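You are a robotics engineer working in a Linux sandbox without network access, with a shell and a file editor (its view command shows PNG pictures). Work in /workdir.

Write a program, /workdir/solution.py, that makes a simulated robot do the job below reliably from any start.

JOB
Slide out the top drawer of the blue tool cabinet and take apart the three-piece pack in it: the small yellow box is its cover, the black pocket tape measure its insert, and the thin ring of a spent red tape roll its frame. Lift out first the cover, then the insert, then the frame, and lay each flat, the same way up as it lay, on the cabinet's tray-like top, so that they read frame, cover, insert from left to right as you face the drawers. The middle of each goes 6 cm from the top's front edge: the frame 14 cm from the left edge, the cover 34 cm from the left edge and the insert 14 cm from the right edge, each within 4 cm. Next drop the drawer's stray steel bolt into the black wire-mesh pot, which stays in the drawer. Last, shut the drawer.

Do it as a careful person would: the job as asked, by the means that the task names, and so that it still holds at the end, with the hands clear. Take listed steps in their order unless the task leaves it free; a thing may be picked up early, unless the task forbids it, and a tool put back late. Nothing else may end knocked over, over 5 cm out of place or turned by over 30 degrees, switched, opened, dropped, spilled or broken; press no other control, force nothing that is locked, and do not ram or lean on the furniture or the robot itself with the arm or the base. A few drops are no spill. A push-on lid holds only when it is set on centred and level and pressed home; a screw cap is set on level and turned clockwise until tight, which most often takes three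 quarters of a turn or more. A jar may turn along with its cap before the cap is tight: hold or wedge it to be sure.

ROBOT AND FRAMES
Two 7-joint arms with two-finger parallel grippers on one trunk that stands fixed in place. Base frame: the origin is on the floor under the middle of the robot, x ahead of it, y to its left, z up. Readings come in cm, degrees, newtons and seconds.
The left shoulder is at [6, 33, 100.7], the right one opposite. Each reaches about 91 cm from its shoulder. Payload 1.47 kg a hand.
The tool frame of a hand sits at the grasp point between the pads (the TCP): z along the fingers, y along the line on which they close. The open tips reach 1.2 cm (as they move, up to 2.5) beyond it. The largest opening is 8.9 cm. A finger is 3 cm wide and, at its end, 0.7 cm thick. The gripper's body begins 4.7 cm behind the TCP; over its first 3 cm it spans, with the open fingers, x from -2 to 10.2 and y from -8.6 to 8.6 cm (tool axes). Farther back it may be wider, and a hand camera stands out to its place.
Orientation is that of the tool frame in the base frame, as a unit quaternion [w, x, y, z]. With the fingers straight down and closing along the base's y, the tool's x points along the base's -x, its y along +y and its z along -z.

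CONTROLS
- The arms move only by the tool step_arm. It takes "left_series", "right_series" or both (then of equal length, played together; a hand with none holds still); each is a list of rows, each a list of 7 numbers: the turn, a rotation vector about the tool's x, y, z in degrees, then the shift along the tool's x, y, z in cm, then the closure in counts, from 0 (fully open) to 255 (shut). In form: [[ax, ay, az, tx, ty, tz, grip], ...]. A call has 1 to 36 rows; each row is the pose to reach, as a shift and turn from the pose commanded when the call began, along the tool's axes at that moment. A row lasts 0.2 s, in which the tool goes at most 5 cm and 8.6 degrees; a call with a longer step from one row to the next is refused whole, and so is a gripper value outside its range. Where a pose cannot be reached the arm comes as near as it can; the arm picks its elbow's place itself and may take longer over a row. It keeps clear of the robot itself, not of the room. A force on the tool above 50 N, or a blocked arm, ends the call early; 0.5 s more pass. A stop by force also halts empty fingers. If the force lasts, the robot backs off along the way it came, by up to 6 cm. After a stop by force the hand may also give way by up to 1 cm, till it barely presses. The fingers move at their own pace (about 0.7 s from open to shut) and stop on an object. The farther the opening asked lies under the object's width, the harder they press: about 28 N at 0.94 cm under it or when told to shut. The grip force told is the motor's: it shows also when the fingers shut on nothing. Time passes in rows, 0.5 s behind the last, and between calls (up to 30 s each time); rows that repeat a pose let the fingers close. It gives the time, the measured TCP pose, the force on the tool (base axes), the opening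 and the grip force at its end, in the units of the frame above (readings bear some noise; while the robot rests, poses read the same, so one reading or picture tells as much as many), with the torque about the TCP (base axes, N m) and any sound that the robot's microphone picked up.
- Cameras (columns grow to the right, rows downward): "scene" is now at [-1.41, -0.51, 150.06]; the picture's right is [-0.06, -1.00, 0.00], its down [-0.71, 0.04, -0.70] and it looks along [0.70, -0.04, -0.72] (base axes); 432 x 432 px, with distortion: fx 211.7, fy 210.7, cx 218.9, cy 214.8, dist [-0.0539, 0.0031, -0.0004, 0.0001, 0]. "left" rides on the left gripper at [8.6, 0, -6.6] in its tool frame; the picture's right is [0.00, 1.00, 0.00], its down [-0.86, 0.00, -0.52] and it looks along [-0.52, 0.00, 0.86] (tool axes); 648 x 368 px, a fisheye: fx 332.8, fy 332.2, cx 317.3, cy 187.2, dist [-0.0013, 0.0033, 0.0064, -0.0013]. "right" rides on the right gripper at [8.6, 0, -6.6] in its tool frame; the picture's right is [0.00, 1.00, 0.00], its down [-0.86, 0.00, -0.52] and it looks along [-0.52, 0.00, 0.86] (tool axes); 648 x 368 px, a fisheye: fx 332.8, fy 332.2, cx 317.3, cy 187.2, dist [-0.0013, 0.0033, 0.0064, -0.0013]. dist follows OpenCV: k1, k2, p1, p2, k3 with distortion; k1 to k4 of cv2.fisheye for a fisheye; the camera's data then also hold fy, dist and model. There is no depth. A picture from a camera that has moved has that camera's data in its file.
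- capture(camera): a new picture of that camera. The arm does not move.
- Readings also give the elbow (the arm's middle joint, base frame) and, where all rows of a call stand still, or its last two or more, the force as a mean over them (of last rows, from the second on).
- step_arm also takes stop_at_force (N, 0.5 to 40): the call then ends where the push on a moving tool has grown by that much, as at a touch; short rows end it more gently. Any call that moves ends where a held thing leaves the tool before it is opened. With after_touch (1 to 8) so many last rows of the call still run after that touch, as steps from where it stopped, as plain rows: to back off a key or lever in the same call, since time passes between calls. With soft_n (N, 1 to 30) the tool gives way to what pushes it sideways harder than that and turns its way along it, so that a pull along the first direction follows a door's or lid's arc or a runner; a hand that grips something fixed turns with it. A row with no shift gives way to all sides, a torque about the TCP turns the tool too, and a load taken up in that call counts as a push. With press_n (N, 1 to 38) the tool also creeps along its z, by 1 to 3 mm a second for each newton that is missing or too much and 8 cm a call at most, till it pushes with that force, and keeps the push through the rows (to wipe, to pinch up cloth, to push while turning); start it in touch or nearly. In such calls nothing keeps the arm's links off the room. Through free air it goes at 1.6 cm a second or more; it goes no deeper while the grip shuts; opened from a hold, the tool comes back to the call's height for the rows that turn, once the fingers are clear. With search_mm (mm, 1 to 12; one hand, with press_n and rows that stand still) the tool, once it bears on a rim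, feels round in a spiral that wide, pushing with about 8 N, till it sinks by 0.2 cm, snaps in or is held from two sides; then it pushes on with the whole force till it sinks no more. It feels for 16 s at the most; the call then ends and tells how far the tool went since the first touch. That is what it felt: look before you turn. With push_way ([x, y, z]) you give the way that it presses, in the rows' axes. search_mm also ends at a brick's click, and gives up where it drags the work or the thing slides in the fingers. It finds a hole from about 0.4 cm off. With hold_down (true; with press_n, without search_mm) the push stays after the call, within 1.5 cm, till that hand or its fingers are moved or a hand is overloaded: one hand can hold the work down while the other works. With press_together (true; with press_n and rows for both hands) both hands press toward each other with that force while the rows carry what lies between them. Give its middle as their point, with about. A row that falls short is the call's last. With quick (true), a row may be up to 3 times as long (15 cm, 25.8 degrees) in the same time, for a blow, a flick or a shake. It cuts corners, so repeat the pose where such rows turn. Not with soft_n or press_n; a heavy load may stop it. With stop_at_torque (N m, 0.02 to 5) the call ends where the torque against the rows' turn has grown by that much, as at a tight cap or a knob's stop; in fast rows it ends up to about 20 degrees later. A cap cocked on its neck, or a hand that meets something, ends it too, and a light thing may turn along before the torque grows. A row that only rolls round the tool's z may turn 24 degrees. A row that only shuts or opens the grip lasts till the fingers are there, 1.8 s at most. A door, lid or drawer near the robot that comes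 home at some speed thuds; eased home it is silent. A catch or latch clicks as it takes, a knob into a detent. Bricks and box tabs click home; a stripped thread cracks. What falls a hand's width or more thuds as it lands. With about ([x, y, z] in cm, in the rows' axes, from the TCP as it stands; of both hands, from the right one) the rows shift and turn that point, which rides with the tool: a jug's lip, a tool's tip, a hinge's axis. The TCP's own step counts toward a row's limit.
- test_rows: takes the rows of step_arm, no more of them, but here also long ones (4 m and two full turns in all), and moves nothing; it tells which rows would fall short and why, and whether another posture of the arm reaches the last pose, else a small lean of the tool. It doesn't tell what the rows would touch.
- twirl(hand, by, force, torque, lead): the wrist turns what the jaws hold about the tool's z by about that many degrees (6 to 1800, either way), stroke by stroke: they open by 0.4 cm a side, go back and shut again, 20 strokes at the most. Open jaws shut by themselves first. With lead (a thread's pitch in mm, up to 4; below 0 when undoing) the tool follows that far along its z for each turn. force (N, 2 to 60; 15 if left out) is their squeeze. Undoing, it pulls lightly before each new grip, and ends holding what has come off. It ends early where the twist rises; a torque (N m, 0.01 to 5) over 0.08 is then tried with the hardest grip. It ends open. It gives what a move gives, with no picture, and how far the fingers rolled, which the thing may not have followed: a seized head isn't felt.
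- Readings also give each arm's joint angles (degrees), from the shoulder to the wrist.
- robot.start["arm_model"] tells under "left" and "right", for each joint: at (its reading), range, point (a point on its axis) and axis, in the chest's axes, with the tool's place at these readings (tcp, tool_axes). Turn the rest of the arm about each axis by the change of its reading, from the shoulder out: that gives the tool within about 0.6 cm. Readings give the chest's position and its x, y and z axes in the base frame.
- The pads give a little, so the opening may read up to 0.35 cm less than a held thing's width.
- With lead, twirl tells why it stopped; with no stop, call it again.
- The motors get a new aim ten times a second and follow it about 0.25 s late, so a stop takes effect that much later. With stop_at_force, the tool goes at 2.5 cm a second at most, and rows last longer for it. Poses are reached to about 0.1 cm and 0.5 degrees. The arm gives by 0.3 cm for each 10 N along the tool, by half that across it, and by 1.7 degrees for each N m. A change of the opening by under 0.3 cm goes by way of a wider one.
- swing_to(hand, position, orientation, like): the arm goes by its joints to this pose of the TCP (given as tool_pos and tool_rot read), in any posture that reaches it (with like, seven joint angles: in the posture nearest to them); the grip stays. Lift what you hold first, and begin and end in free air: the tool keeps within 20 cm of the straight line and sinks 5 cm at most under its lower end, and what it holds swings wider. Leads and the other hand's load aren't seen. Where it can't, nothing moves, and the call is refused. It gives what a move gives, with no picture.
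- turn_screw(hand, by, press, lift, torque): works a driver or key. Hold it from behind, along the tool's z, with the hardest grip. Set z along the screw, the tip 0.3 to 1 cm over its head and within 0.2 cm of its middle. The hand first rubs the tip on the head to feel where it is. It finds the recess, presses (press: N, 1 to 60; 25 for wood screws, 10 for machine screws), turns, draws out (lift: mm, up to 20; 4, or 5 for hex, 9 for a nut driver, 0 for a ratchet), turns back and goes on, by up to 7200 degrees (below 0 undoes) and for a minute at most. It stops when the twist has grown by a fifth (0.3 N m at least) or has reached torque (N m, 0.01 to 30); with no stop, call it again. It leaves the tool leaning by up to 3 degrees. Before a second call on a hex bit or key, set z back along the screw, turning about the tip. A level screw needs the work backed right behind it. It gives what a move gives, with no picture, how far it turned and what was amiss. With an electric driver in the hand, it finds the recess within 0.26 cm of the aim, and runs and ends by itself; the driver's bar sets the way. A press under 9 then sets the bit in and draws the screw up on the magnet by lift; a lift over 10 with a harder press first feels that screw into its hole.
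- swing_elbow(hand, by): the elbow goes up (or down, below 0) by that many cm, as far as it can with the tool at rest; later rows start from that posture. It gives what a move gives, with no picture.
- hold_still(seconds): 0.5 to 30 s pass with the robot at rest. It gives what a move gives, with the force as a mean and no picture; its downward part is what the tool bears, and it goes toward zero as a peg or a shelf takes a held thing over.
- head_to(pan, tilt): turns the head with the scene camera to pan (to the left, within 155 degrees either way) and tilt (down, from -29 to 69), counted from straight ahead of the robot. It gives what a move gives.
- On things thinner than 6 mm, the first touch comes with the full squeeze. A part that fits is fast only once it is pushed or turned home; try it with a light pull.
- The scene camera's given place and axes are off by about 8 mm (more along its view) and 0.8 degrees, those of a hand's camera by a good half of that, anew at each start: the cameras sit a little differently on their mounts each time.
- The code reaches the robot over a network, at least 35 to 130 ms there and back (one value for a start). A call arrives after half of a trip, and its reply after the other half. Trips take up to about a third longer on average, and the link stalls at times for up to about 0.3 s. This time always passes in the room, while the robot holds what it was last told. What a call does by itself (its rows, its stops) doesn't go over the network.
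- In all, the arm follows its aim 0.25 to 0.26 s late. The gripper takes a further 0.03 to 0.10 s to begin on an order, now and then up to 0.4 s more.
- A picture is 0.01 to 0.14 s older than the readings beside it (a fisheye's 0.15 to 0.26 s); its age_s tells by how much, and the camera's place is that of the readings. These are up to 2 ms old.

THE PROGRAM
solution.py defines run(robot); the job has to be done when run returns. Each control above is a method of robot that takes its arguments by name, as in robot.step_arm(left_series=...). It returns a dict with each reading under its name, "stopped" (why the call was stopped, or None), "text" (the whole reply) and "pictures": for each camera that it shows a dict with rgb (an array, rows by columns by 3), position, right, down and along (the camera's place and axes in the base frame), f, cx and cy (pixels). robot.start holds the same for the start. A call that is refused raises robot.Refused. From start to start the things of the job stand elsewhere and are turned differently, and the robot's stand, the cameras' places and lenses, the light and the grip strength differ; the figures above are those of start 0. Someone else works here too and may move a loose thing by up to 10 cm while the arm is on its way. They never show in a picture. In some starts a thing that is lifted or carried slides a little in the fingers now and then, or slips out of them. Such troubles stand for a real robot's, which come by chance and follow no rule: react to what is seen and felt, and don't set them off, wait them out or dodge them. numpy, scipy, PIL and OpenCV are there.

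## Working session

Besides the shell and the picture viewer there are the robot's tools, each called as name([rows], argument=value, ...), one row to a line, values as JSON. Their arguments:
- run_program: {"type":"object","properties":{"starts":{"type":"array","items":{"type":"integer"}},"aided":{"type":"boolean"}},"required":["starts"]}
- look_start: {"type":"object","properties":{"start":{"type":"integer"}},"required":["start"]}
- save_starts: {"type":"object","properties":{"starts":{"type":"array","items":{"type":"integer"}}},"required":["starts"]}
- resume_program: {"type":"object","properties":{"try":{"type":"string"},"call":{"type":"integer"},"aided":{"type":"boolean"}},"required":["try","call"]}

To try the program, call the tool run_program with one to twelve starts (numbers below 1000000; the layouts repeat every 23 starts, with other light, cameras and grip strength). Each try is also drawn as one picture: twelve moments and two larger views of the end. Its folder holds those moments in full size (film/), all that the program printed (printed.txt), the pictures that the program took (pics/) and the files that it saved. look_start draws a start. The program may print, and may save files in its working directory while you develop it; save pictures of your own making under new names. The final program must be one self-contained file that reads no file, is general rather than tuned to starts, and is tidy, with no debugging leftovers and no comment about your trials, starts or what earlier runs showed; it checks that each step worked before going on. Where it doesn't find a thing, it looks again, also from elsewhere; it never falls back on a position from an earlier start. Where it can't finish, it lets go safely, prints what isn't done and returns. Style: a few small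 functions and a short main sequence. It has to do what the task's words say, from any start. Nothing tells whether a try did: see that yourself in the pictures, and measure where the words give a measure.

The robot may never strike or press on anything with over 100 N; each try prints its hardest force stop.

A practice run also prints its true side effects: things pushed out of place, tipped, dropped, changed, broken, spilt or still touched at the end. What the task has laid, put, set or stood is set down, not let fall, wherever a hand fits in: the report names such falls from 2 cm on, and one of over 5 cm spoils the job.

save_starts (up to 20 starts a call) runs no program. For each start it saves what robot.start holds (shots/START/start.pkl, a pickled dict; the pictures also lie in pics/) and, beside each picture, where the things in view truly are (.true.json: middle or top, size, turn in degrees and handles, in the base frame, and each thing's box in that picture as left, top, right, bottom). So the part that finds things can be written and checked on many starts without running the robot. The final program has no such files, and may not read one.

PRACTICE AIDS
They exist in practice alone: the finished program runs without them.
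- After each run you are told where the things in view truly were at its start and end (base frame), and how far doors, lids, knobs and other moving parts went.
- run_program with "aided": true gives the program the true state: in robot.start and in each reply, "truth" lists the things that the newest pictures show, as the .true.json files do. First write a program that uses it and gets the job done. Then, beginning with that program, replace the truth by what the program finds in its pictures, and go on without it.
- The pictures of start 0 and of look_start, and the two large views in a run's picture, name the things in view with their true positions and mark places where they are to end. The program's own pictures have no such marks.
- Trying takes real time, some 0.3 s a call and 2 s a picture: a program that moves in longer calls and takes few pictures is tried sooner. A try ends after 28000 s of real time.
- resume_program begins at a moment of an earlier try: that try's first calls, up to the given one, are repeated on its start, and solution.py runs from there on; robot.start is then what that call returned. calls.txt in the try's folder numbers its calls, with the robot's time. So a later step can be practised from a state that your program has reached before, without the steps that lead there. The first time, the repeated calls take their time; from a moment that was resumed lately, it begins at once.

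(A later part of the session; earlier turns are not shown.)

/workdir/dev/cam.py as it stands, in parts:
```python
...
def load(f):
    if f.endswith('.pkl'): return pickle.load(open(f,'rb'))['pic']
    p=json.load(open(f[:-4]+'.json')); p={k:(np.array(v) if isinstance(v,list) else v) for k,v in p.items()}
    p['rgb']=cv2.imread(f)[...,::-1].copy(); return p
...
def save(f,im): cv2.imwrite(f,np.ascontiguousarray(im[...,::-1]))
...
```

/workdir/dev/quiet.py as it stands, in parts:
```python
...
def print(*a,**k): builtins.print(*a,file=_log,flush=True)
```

View /workdir/pics/t.png

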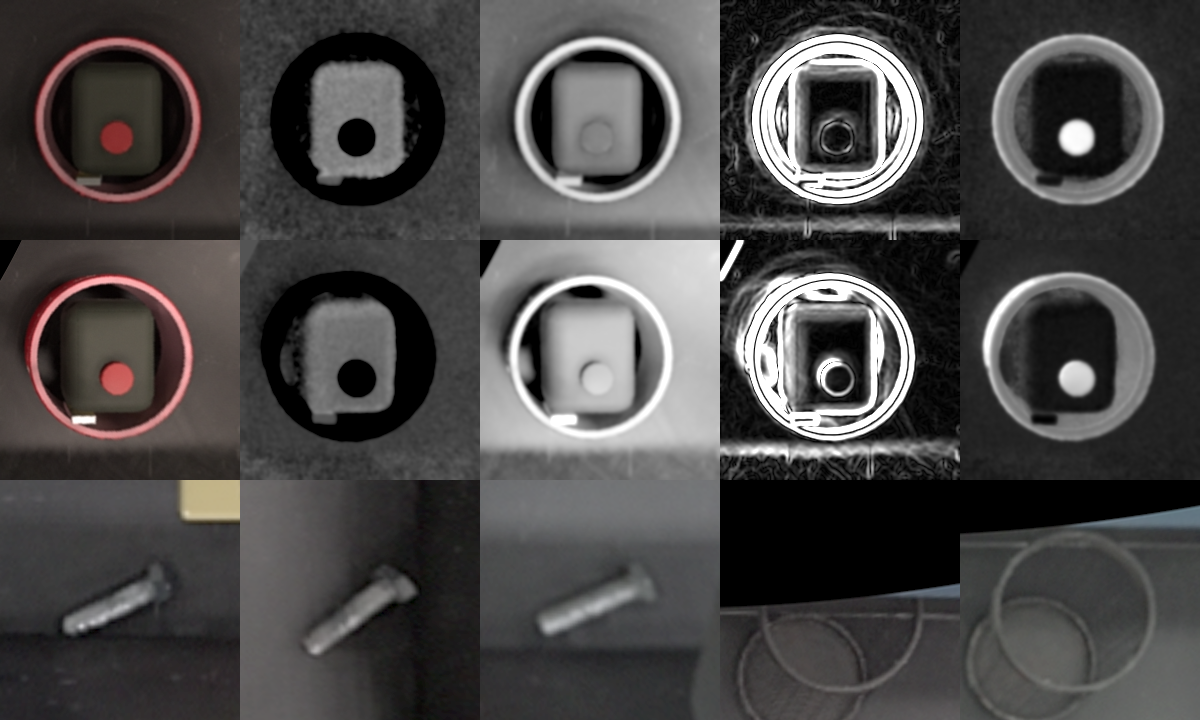

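```bash
cd /workdir/dev; ls -la; cat base.py quiet.py cam.py
```

```text
total 56
drwxr-xr-x 2 agent agent 4096 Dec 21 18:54 .
drwxr-xr-x 7 agent agent 4096 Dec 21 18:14 ..
-rw-r--r-- 1 agent agent 2422 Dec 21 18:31 base.py
-rw-r--r-- 1 agent agent 1972 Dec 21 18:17 cam.py
-rw-r--r-- 1 agent agent 1142 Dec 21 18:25 e1.py
-rw-r--r-- 1 agent agent 1961 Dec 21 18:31 e2.py
-rw-r--r-- 1 agent agent 1133 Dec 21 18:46 e3.py
-rw-r--r-- 1 agent agent 1329 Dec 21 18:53 fcal.pkl
-rw-r--r-- 1 agent agent 2055 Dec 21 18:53 fcal.py
-rw-r--r-- 1 agent agent 2685 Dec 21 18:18 kin.py
-rw-r--r-- 1 agent agent 2277 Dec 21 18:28 kin_inc.py
-rw-r--r-- 1 agent agent 1891 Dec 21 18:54 p1.py
-rw-r--r-- 1 agent agent  100 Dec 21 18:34 quiet.py
-rw-r--r-- 1 agent agent 1045 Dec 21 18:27 t1.py
import numpy as np, cv2, pickle, json
from scipy.spatial.transform import Rotation as Rot
np.set_printoptions(precision=2, suppress=True, linewidth=200)
def q2R(q): return Rot.from_quat([q[1],q[2],q[3],q[0]]).as_matrix()
def R2q(R):
    q=Rot.from_matrix(R).as_quat(); return [float(q[3]),float(q[0]),float(q[1]),float(q[2])]
DOWN=np.diag([-1.,1,-1])
def Rz(d): return Rot.from_euler('z',d,degrees=True).as_matrix()
def Ry(d): return Rot.from_euler('y',d,degrees=True).as_matrix()
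def Rx(d): return Rot.from_euler('x',d,degrees=True).as_matrix()
class Bot:
    def __init__(s,robot):
        s.r=robot; s.last=robot.start; s.grip={'left':0,'right':0}; s.n=0; s.cmd={h:s.meas(h) for h in s.grip}
    def pose(s,h): return s.cmd[h]
    def meas(s,h): return np.array(s.last[h+'_tool_pos']), q2R(s.last[h+'_tool_rot'])
    def rows(s,h,p,R,grip,step=4.5,turn=8):
        p0,R0=s.pose(h)
        d=R0.T@(np.array(p,float)-p0); w=Rot.from_matrix(R0.T@R).as_rotvec(degrees=True)
        n=int(max(1,np.ceil(np.linalg.norm(d)/step),np.ceil(np.linalg.norm(w)/turn)))
        return [[*map(float,w*k/n),*map(float,d*k/n),grip] for k in range(1,n+1)]
    def move(s,h,p,R=None,grip=None,step=4.5,hold=0,**kw):
        if R is None: R=s.pose(h)[1]
        if grip is not None: s.grip[h]=grip
        rows=s.rows(h,p,R,s.grip[h],step)
        rows+= [rows[-1]]*hold
        s.last=s.r.step_arm(**{h+'_series':rows[:36]},**kw)
        L=s.last
        s.cmd[h]=s.meas(h) if L['stopped'] or 'soft_n' in kw or np.linalg.norm(s.meas(h)[0]-p)>1 else (np.array(p,float),R)
        print('move',h,np.array(p),'err',L[h+'_tool_pos']-np.array(p),'F',L[h+'_ft_force'],'T',L[h+'_wrist_torque'],'gap',L[h+'_finger_gap'],L[h+'_gripper_force'],'J',L[h+'_joint angles'],L['stopped'],L.get('sound',''))
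        return L
    def snap(s,cam,name):
        r=s.r.capture(camera=cam)
        pic=r['pictures'][cam]
        pickle.dump({'pic':pic,'truth':r.get('truth'),'r':{k:v for k,v in r.items() if k!='pictures'}},open(name+'.pkl','wb'))
        return pic
def H(a,pitch=0,s=1):
    z=Rz(a)@Ry(pitch)@[1,0,0]; x=Rz(a)@np.array([0,-s,0.]); return np.c_[x,np.cross(z,x),z]
def swing(b,h,p,R,like=None):
    kw={} if like is None else {'like':[float(x) for x in like]}
    b.last=L=b.r.swing_to(hand=h,position=[float(x) for x in p],orientation=R2q(R),**kw)
    b.cmd[h]=b.meas(h)
    print('swing',h,L[h+'_tool_pos'],L[h+'_joint angles'],L['stopped'])
import builtins
_log=open('log.txt','w')
def print(*a,**k): builtins.print(*a,file=_log,flush=True)
import numpy as np, cv2, pickle, json
def axes(pic): return np.array([pic['right'],pic['down'],pic['along']],float)
def project(pic,P):
    c=(np.asarray(P,float)-pic['position'])@axes(pic).T
    x,y,z=c[...,0],c[...,1],c[...,2]; k=pic['dist']
    if pic['model']=='fisheye':
        r=np.hypot(x,y)+1e-9; t=np.arctan2(r,z); t2=t*t
        s=t*(1+t2*(k[0]+t2*(k[1]+t2*(k[2]+t2*k[3]))))/r
        a,b=x*s,y*s
    else:
        z=np.maximum(z,1e-3); x,y=x/z,y/z; r2=np.minimum(x*x+y*y,6); s=1+r2*(k[0]+r2*(k[1]+r2*k[4]))
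        a=x*s+2*k[2]*x*y+k[3]*(r2+2*x*x); b=y*s+k[2]*(r2+2*y*y)+2*k[3]*x*y
    return np.stack([pic['f']*a+pic['cx'],pic['fy']*b+pic['cy']],-1)
def rays(pic,uv):
    uv=np.asarray(uv,float).reshape(-1,1,2); K=np.array([[pic['f'],0,pic['cx']],[0,pic['fy'],pic['cy']],[0,0,1]])
    if pic['model']=='fisheye': n=cv2.fisheye.undistortPoints(uv,K,np.array(pic['dist'],float))
    else: n=cv2.undistortPoints(uv,K,np.array(pic['dist'],float))
    d=np.c_[n.reshape(-1,2),np.ones(len(uv))]@axes(pic)
    return d/np.linalg.norm(d,axis=1)[:,None]
def on_z(pic,uv,z):
    d=rays(pic,uv); p=np.array(pic['position']); return p+d*((z-p[2])/d[:,2])[:,None]
def load(f):
    if f.endswith('.pkl'): return pickle.load(open(f,'rb'))['pic']
    p=json.load(open(f[:-4]+'.json')); p={k:(np.array(v) if isinstance(v,list) else v) for k,v in p.items()}
    p['rgb']=cv2.imread(f)[...,::-1].copy(); return p
def ortho(pic,o,du,dv,nu,nv):
    i,j=np.mgrid[0:nu,0:nv]; P=np.array(o)+i[...,None]*np.array(du)+j[...,None]*np.array(dv)
    uv=project(pic,P).astype(np.float32)
    return cv2.remap(pic['rgb'],uv[...,0],uv[...,1],cv2.INTER_CUBIC)
def save(f,im): cv2.imwrite(f,np.ascontiguousarray(im[...,::-1]))
def tri(obs):
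    A=np.zeros((3,3));b=np.zeros(3)
    for p,uv in obs:
        d=rays(p,[uv])[0]; M=np.eye(3)-np.outer(d,d); A+=M; b+=M@p['position']
    X=np.linalg.solve(A,b)
    return X.round(2),[float(np.linalg.norm(project(p,X)-uv).round(1)) for p,uv in obs]
```

```bash
cd /workdir/dev; cat fcal.py p1.py e2.py kin_inc.py
```

```text
from cam import *
from base import *
from scipy import ndimage, optimize
MOUNT=np.array([8.66,0,-6.68]); CAX=np.array([[0,1,0],[-.8557,0,-.5175],[-.5175,0,.8557]])
def outline(L):
    pts=[np.linspace(a,b,max(3,int(np.linalg.norm(np.subtract(a,b))*4))+2)[1:-1] for a,b in L]
    d=np.vstack([np.tile(np.subtract(b,a),(len(p),1)) for (a,b),p in zip(L,pts)])
    return np.vstack(pts),d
def model(m):
    g=4.44
    return [((-1.5,g+m[0],-1.2),(-1.5,g+m[0],.9)),((-1.3,g+m[1],1.1),(1.2,g+m[1],1.1)),((1.5,g+.2,1.2+m[2]),(1.5,g+.65,1.2+m[2])),((1.5,g+.7+m[3],1.1),(1.5,g+.7+m[3],-.4)),((1.5,g+.85+m[4],-.7),(1.5,g+.85+m[4],-2.4))]
def score(pic,F,L,D):
    P,d=outline(L); cam=dict(pic,position=MOUNT,right=CAX[0],down=CAX[1],along=CAX[2]); tot=0
    for sg in(1,-1):
        Ps=P*[1,sg,1]; t=project(cam,Ps+.01*d*[1,sg,1])-project(cam,Ps); n=sg*t[:,::-1]*[1,-1]/np.linalg.norm(t,axis=1)[:,None]
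        uv=project(cam,Ps[None]-D[:,None])
        f=lambda x:ndimage.map_coordinates(F,[x[...,1],x[...,0]],order=1,mode='nearest')
        tot=tot+np.tanh((f(uv+1.5*n)-f(uv-1.5*n))/.4).mean(1)
    return tot/2
def calib(pic,L):
    F=np.log(cv2.GaussianBlur(pic['rgb'].max(2).astype(np.float32),(0,0),.8)+10); c=np.zeros(3)
    for span,n in[(1.3,19),(.2,9),(.05,7)]:
        g=np.linspace(-span,span,n); D=c+np.stack(np.meshgrid(g,g,g),-1).reshape(-1,3); s=score(pic,F,L,D); c=D[s.argmax()]
    return c,s.max(),F
if __name__=='__main__':
    pics=[pickle.load(open(f'../shots/{s}/start.pkl','rb'))['pictures'][h] for s in range(23) for h in('left','right')]
    m=np.zeros(5)
    for it in range(3):
        res=[calib(p,model(m)) for p in pics]; D=np.array([r[0] for r in res]); print(m,'mean',D.mean(0),'sd',D.std(0),np.array([r[1] for r in res]))
        f=lambda m:-np.mean([score(p,r[2],model(m),r[0][None])[0] for p,r in zip(pics,res)])
        for i in range(5):
            g=np.linspace(-.15,.15,16); v=[f(m+np.eye(5)[i]*x) for x in g]; m[i]+=g[np.argmin(v)]
    print(m, (D@CAX.T).std(0), np.abs(D).max(0)); pickle.dump((m,D),open('fcal.pkl','wb'))
from fcal import *
import glob,re
m,_=pickle.load(open('fcal.pkl','rb'))
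def rr(a,b,l,w,r):
    x,y=np.abs(a)-l/2+r,np.abs(b)-w/2+r
    return np.hypot(np.maximum(x,0),np.maximum(y,0))+np.minimum(np.maximum(x,y),0)-r
def band(d,lo,hi,s=.1):
    k=np.clip(np.minimum(d-lo,hi-d)/s+.5,0,1); return (k/k.sum()).astype(np.float32)
def match(F,kern,angles,half,s):
    g=np.arange(-half,half+1)*s; U,V=np.meshgrid(g,g,indexing='ij'); best=(-9,)
    for a in angles:
        c,n=np.cos(np.radians(a)),np.sin(np.radians(a)); S=cv2.filter2D(F,-1,kern(c*U+n*V,c*V-n*U)); i=np.unravel_index(S.argmax(),S.shape)
        if S[i]>best[0]: best=(S[i],i[0]*s,i[1]*s,a)
    return best
rows=[]
for f in sorted(glob.glob('../runs/01[01]_start*/b.pkl')):
    s=int(re.search(r'start(\d+)',f).group(1))
    if s==19: continue
    d=pickle.load(open(f,'rb')); pic=d['pic']; T={t['name']:t for t in d['truth']}
    dl,sc,_=calib(load(f.replace('b.pkl','pics/000_right.png')),model(m))
    dc=CAX@dl; out=[]
    for corr in (0,1):
        p=dict(pic,position=pic['position']+corr*dc@axes(pic))
        c=np.array(T['washer box']['centre']); im=ortho(p,[c[0]-8,c[1]-8,87.35],[.05,0,0],[0,.05,0],320,320).astype(np.float32)
        Y=(im[...,:2].min(2)-im[...,2])
        b=match(Y,lambda a,b:band(rr(a,b,8.5,6,.4),-.4,0)-band(rr(a,b,8.5,6,.4),0,.4),[0],100,.05)
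        M=Y>.5*np.median(Y[120:200,130:190]); w=M[120:200].sum(1).mean()*.05
        out+=[b[1]-8,b[2]-8,w]
        c=np.array(T['pen pot']['centre']); im=ortho(p,[c[0]-8,c[1]-8,91.6],[.05,0,0],[0,.05,0],320,320).astype(np.float32).mean(2)
        Rg=np.abs(im-cv2.GaussianBlur(im,(0,0),6)).clip(0,10)
        b=match(Rg,lambda a,b:band(np.hypot(a,b),3.7,4.0)-band(np.hypot(a,b),4.4,4.8),[0],100,.05)
        out+=[b[1]-8,b[2]-8]
    rows.append([*dc,*out]); print(s,np.array(rows[-1]))
rows=np.array(rows); print(np.median(rows,0)); print(rows.std(0))
def run(robot):
    b=Bot(robot)
    T={t['name']:t for t in robot.start['truth']}
    top=T['tool cabinet top']; C=Rz(top['yaw']+90); o=np.array([*top['top'][:2],0])-C@[23,0,0]
    W=lambda u,v,z:o+C@np.array([u,v,z],float)
    sh=C.T@(np.array([6,-33,0])-o)
    k=Kin(robot.start,'right')
    rng=np.random.default_rng(0)
    def best(p,R,ref):
        Q,e=bik(k,p,R,ref+rng.normal(0,25,(60,7)),60); Q=Q[e<.1]
        return Q[np.abs(Q-ref).sum(1).argmin()]
    F=lambda t,a=0: Rz(a)@Ry(-t)@Rz(180)@DOWN
    swing(b,'left',[28,42,124],F(20,0),[-20,-30,0,100,0,70,0])
    v=sh[1]+38; D=min(37.5,-sh[0]-3.3-8.5)
    R=C@H(0,0,-1)
    az=np.degrees(np.arctan2(*(W(-12,v,0)-[6,-33,0])[[1,0]]))
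    q=best(W(-16,v,104),R,np.array([az+10,10,0,130,-115,75,55]))
    swing(b,'right',W(-16,v,104),R,q)
    b.move('right',W(-12,v,91.6),R,grip=90,hold=2)
    b.snap('right','a')
    b.move('right',W(-3.4,v,91.6),R,stop_at_force=8)
    b.move('right',W(-3.4,v,91.6),R,grip=255,hold=4)
    r=b.move('right',W(-3.4-20,v,91.6),R,step=1.5,soft_n=6)
    b.move('right',b.pose('right')[0],grip=90,hold=3)
    b.move('right',b.pose('right')[0]+C@[-5,0,0])
    b.move('right',b.pose('right')[0]+[0,0,18],grip=255)
    p=W(-20+4,5,104); R=C@F(0)
    az=np.degrees(np.arctan2(*(p-[6,-33,0])[[1,0]]))
    swing(b,'right',p,R,best(p,R,np.array([az,0,0,110,0,70,50])))
    b.move('right',W(-20+5,5,92.5),R,stop_at_force=8)
    r=b.move('right',W(-D+2.5,5,92.5),R,step=1,stop_at_force=12)
    print(r['text'])
    b.move('right',b.pose('right')[0]+C@[1.5,0,0])
    b.move('right',b.pose('right')[0]+[0,0,10])
    b.move('right',W(-D+17,0,113),C@F(25),grip=0,hold=3)
    b.snap('right','b')
    r=robot.capture(camera='right')
    D=[t['now'] for t in r['truth'] if t['name'].startswith('top')][0]
    print('TRUTH drawer',D)
    for t in r['truth']:
        if 'size' in t and 'centre' in t: print('TRUTH',t['name'],C.T@(t['centre']-o)+[D,0,0],(t['yaw']-top['yaw']-90)%360,t['size'])
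import numpy as np, pickle
from scipy.spatial.transform import Rotation as Rot
class Kin:
    def __init__(s,start,h):
        m=start['arm_model'][h]; C=np.array(start['chest axes']).T; c=np.array(start['chest position'])
        s.at=np.array(m['at']); s.rng=np.array(m['range']); s.P=np.array(m['point'])@C.T+c; s.A=np.array(m['axis'])@C.T
        s.A/=np.linalg.norm(s.A,axis=1)[:,None]
        s.tcp=C@np.array(m['tcp'])+c; s.R=C@np.array(m['tool_axes']).T
    def fk(s,q):
        R=np.eye(3); t=np.zeros(3); P=[];A=[]
        Rs=Rot.from_rotvec(s.A*np.radians(q-s.at)[:,None]).as_matrix()
        for i in range(7):
            P.append(R@s.P[i]+t); A.append(R@s.A[i])
            t=t+R@(s.P[i]-Rs[i]@s.P[i]); R=R@Rs[i]
        return R@s.tcp+t, R@s.R, np.array(P), np.array(A)
    def ik(s,p,R,q,it=60,margin=3):
        q=np.array(q,float)
        for _ in range(it):
            p1,R1,P,A=s.fk(q)
            e=np.r_[p-p1, 20*Rot.from_matrix(R@R1.T).as_rotvec()]
            if np.linalg.norm(e)<0.02: break
            J=np.vstack([np.cross(A,p1-P).T,20*A.T])
            d=np.degrees(J.T@np.linalg.solve(J@J.T+1*np.eye(6),e))
            d*=min(1,15/np.abs(d).max())
            q=np.clip(q+d,s.rng[:,0]+margin,s.rng[:,1]-margin)
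        return q,np.linalg.norm(e)
def bfk(k,Q):
    n=len(Q); R=np.tile(np.eye(3),(n,1,1)); t=np.zeros((n,3)); P=np.zeros((n,7,3)); A=np.zeros((n,7,3))
    for i in range(7):
        Ri=Rot.from_rotvec(k.A[i]*np.radians(Q[:,i]-k.at[i])[:,None]).as_matrix()
        P[:,i]=R@k.P[i]+t; A[:,i]=R@k.A[i]
        t=t+np.einsum('nij,nj->ni',R,k.P[i]-Ri@k.P[i]); R=R@Ri
    return R@k.tcp+t,R@k.R,P,A
def bik(k,p,R,Q,it=40,margin=5):
    Q=np.array(Q,float)
    for _ in range(it):
        p1,R1,P,A=bfk(k,Q)
        e=np.c_[p-p1,20*Rot.from_matrix(R@R1.transpose(0,2,1)).as_rotvec()]
        J=np.concatenate([np.cross(A,p1[:,None]-P),20*A],2).transpose(0,2,1)
        d=np.degrees(np.einsum('nji,nj->ni',J,np.linalg.solve(J@J.transpose(0,2,1)+np.eye(6),e[...,None])[...,0]))
        d*=np.minimum(1,20/np.abs(d).max(1))[:,None]
        Q=np.clip(Q+d,k.rng[:,0]+margin,k.rng[:,1]-margin)
    return Q,np.linalg.norm(e,axis=1)
def H(a,pitch=0,s=1):
    z=Rz(a)@Ry(pitch)@[1,0,0]; x=Rz(a)@np.array([0,-s,0.]); return np.c_[x,np.cross(z,x),z]
```

```bash
cd /workdir; ls; ls runs | head -50; cat shots/0/pics/000_scene.true.json | head -c 3500; echo; python -c "
import pickle
d=pickle.load(open('runs/010_start1/b.pkl','rb'))
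for t in d['truth']: print(t)
"; cat dev/e3.py
```

```text
dev
pics
runs
shots
solution.py
start0
002_start1
004_start0
005_start0
006_start0
007_start0
008_start18
008_start2
008_start5
009_start2
010_start1
010_start10
010_start11
010_start12
010_start3
010_start4
010_start6
010_start7
010_start8
010_start9
011_start13
011_start14
011_start15
011_start16
011_start17
011_start19
011_start20
011_start21
011_start22
012_start6
013_start6
014_start1
{"time_s": 0.0, "things": [{"name": "top tool cabinet drawer", "centre": [81.2, 5.0, 85.2], "handles": [[65.6, 5.0, 91.2]], "moves": "slides", "axis": [-1.0, 0.0, 0.0], "now": 0.0, "shut_open": [0.0, 37.5], "box": [121, 186, 271, 211]}, {"name": "tool cabinet top", "top": [91.8, 5.0, 96.0], "size": [65.6, 43.6], "yaw": -90.0}]}
{'name': 'top tool cabinet drawer', 'centre': [43.7, 5.0, 85.2], 'handles': [[28.1, 5.0, 91.2]], 'moves': 'slides', 'axis': [-1.0, 0.0, 0.0], 'now': 37.5, 'shut_open': [0.0, 37.5]}
{'name': 'washer box', 'centre': [45.5, 5.0, 86.0], 'size': [8.5, 6.0, 3.0], 'yaw': -180.0, 'tilt': 0, 'foot_top_z': [84.5, 87.5]}
{'name': 'tool cabinet top', 'top': [91.8, 5.0, 96.0], 'size': [65.6, 43.6], 'yaw': -90.0}
{'name': 'spent tape roll', 'centre': [45.4, 5.0, 82.9], 'size': [8.5, 8.5, 2.0], 'yaw': -180.0, 'tilt': 0, 'foot_top_z': [81.9, 83.9]}
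{'name': 'bolt', 'centre': [39.9, -9.7, 82.8], 'size': [5.8, 2.0, 1.7], 'yaw': 113.0, 'tilt': 0, 'foot_top_z': [81.9, 83.6]}
{'name': 'pen pot', 'centre': [59.6, -9.5, 86.8], 'size': [8.0, 8.0, 9.8], 'yaw': 165.0, 'tilt': 0, 'foot_top_z': [81.9, 91.7]}
{'name': 'marker pen', 'centre': [45.4, 25.0, 82.8], 'size': [13.5, 2.0, 1.8], 'yaw': -180.0, 'tilt': 0, 'foot_top_z': [81.9, 83.7]}
def run(robot):
    b=Bot(robot)
    F=lambda t,a=0: Rz(a)@Ry(-t)@Rz(180)@DOWN
    o=np.array([68.8,5,0]); h='right'
    def probe(name,p0,d,R,up=104):
        p0=np.array(p0,float)+o; 
        b.move(h,[*b.pose(h)[0][:2],up],grip=255); b.move(h,[*p0[:2],up],R); b.move(h,p0,R,stop_at_force=5)
        r=b.move(h,p0+d,R,step=.25,stop_at_force=3)
        p,Rm=b.meas(h); tips=np.array([p+Rm@[x,y,2.45] for x in(-1.5,1.5) for y in (-.7,.7)])-o
        d=np.array(d)/np.linalg.norm(d)
        builtins.print(name,'tcp',p-o,'tip',tips[(tips@d).argmax()],bool(r['stopped']),r[h+'_ft_force'])
        b.move(h,p0,R)
    probe('floor',[-20,10,86],[0,0,-3],F(0))
    probe('floor tilt30',[-20,10,86],[0,0,-4],F(30))
    probe('right wall',[-20,-25,91.5],[0,-6,0],F(0,90))
    probe('right wall low',[-20,-24,85],[0,-7,0],F(-25,90))
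    probe('right wall top',[-20,-30.6,97],[0,0,-6],F(0,0))
    probe('front low',[-30,10,85],[-6,0,0],F(-25,0))
    probe('front top',[-36.5,10,98],[0,0,-5],F(0,90))
    probe('tray',[6,-20,101],[0,0,-4],F(20))
    probe('rim',[0.5,-20,102],[0,0,-4],F(20))
    probe('rail front',[-5,-25,96.5],[5,0,0],F(20))
```

View /workdir/start0/pics/000_scene.png

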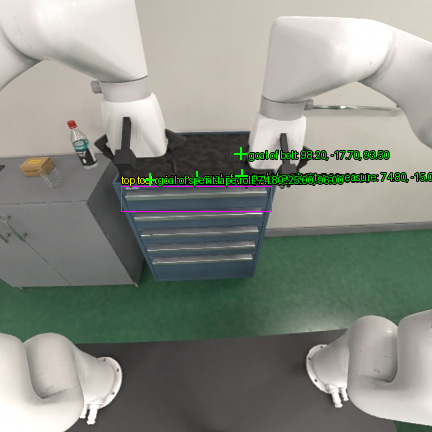

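```bash
cd /workdir/dev; cat > /tmp/m.py <<'E'
import sys; sys.path.insert(0,'/workdir/dev')
from cam import *
ims=[cv2.resize(pickle.load(open(f'/workdir/shots/{s}/start.pkl','rb'))['pictures']['scene']['rgb'],(288,288),interpolation=cv2.INTER_AREA) for s in range(23)]
ims.append(ims[0]*0)
save('/workdir/pics/t.png',np.vstack([np.hstack(ims[i*6:i*6+6]) for i in range(4)]))
E
python /tmp/m.py
```

```text
(no output)
```

View /workdir/pics/t.png

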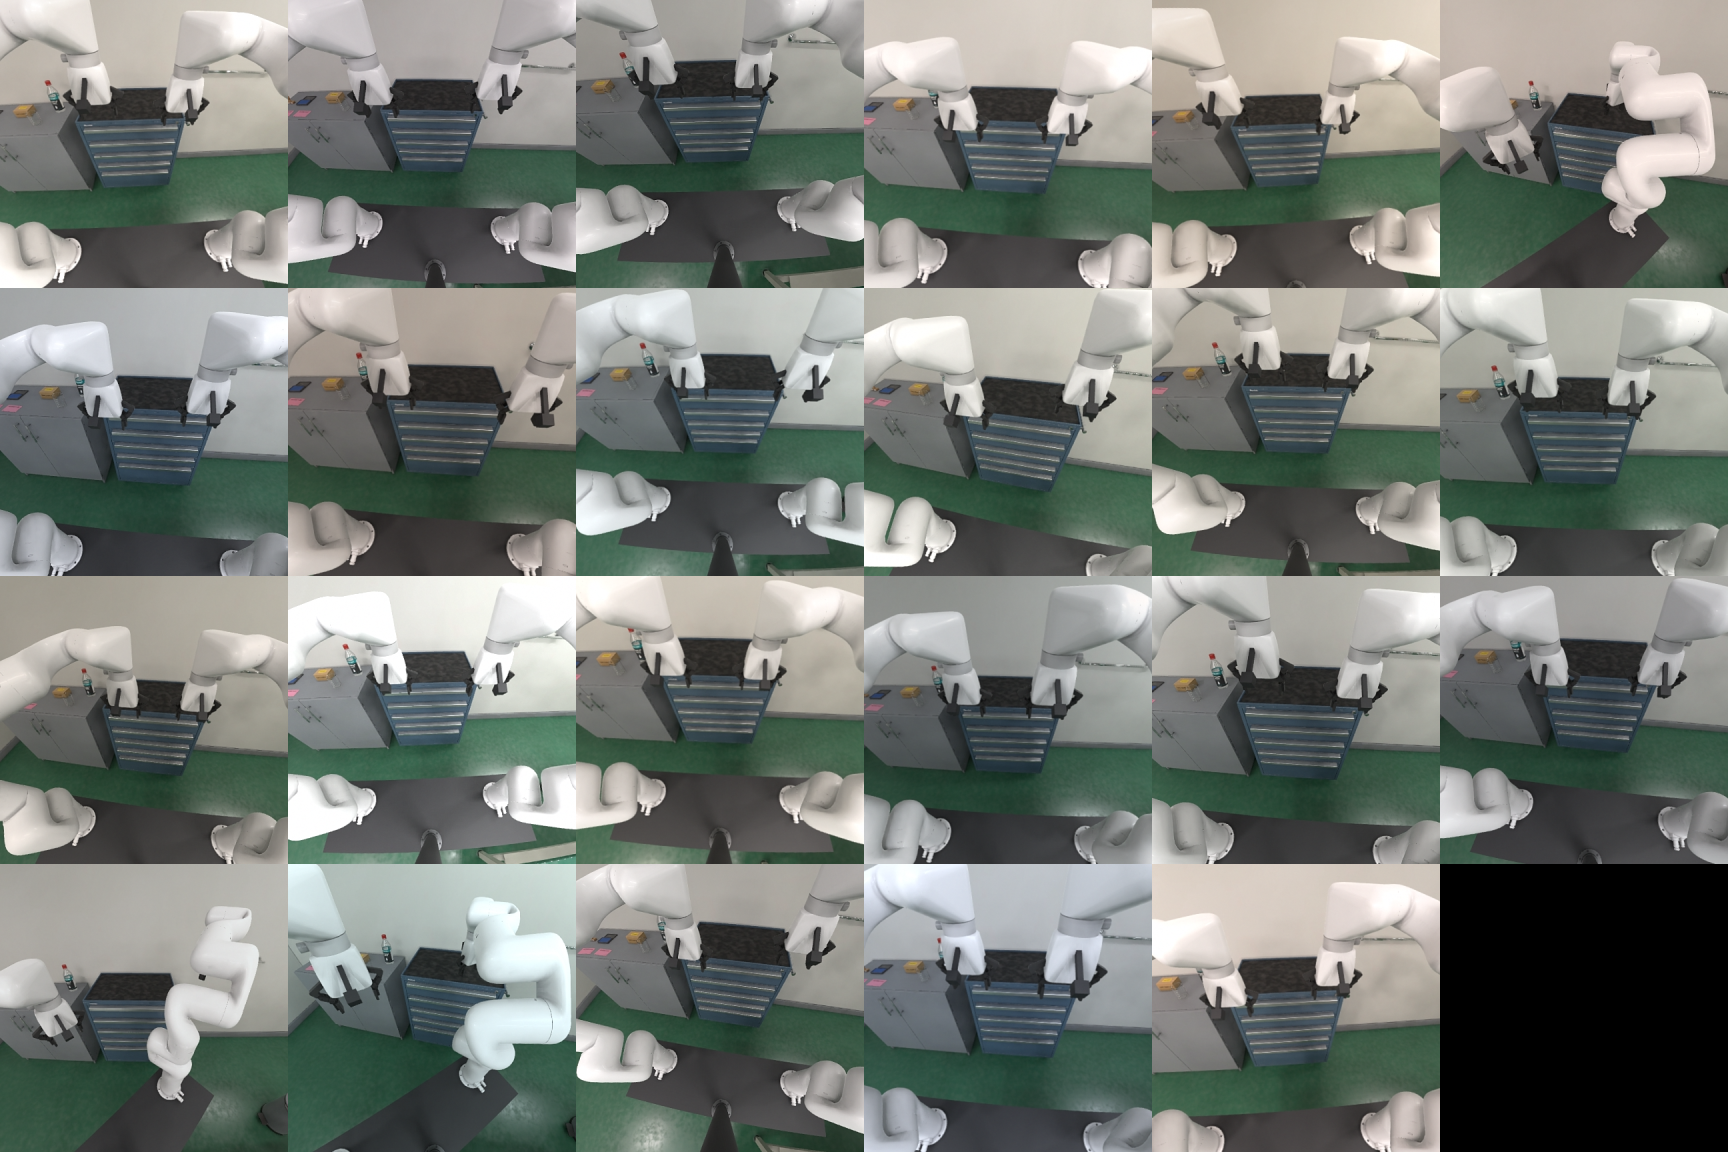

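```bash
cd /workdir/dev; cat > /tmp/m.py <<'E'
import sys,glob; sys.path.insert(0,'/workdir/dev')
from cam import *
fs=[glob.glob(f'/workdir/runs/0[01][0189]_start{s}/b.pkl')[0] for s in (1,5,6,13,17,21)]
ims=[load(f)['rgb'] for f in fs]
save('/workdir/pics/t.png',np.vstack([np.hstack(ims[i*2:i*2+2]) for i in range(3)]))
ims=[load(f'/workdir/runs/007_start0/{c}.pkl')['rgb'] for c in 'bdefgi']
save('/workdir/pics/t2.png',np.vstack([np.hstack(ims[i*2:i*2+2]) for i in range(3)]))
E
python /tmp/m.py
```

```text
(no output)
```

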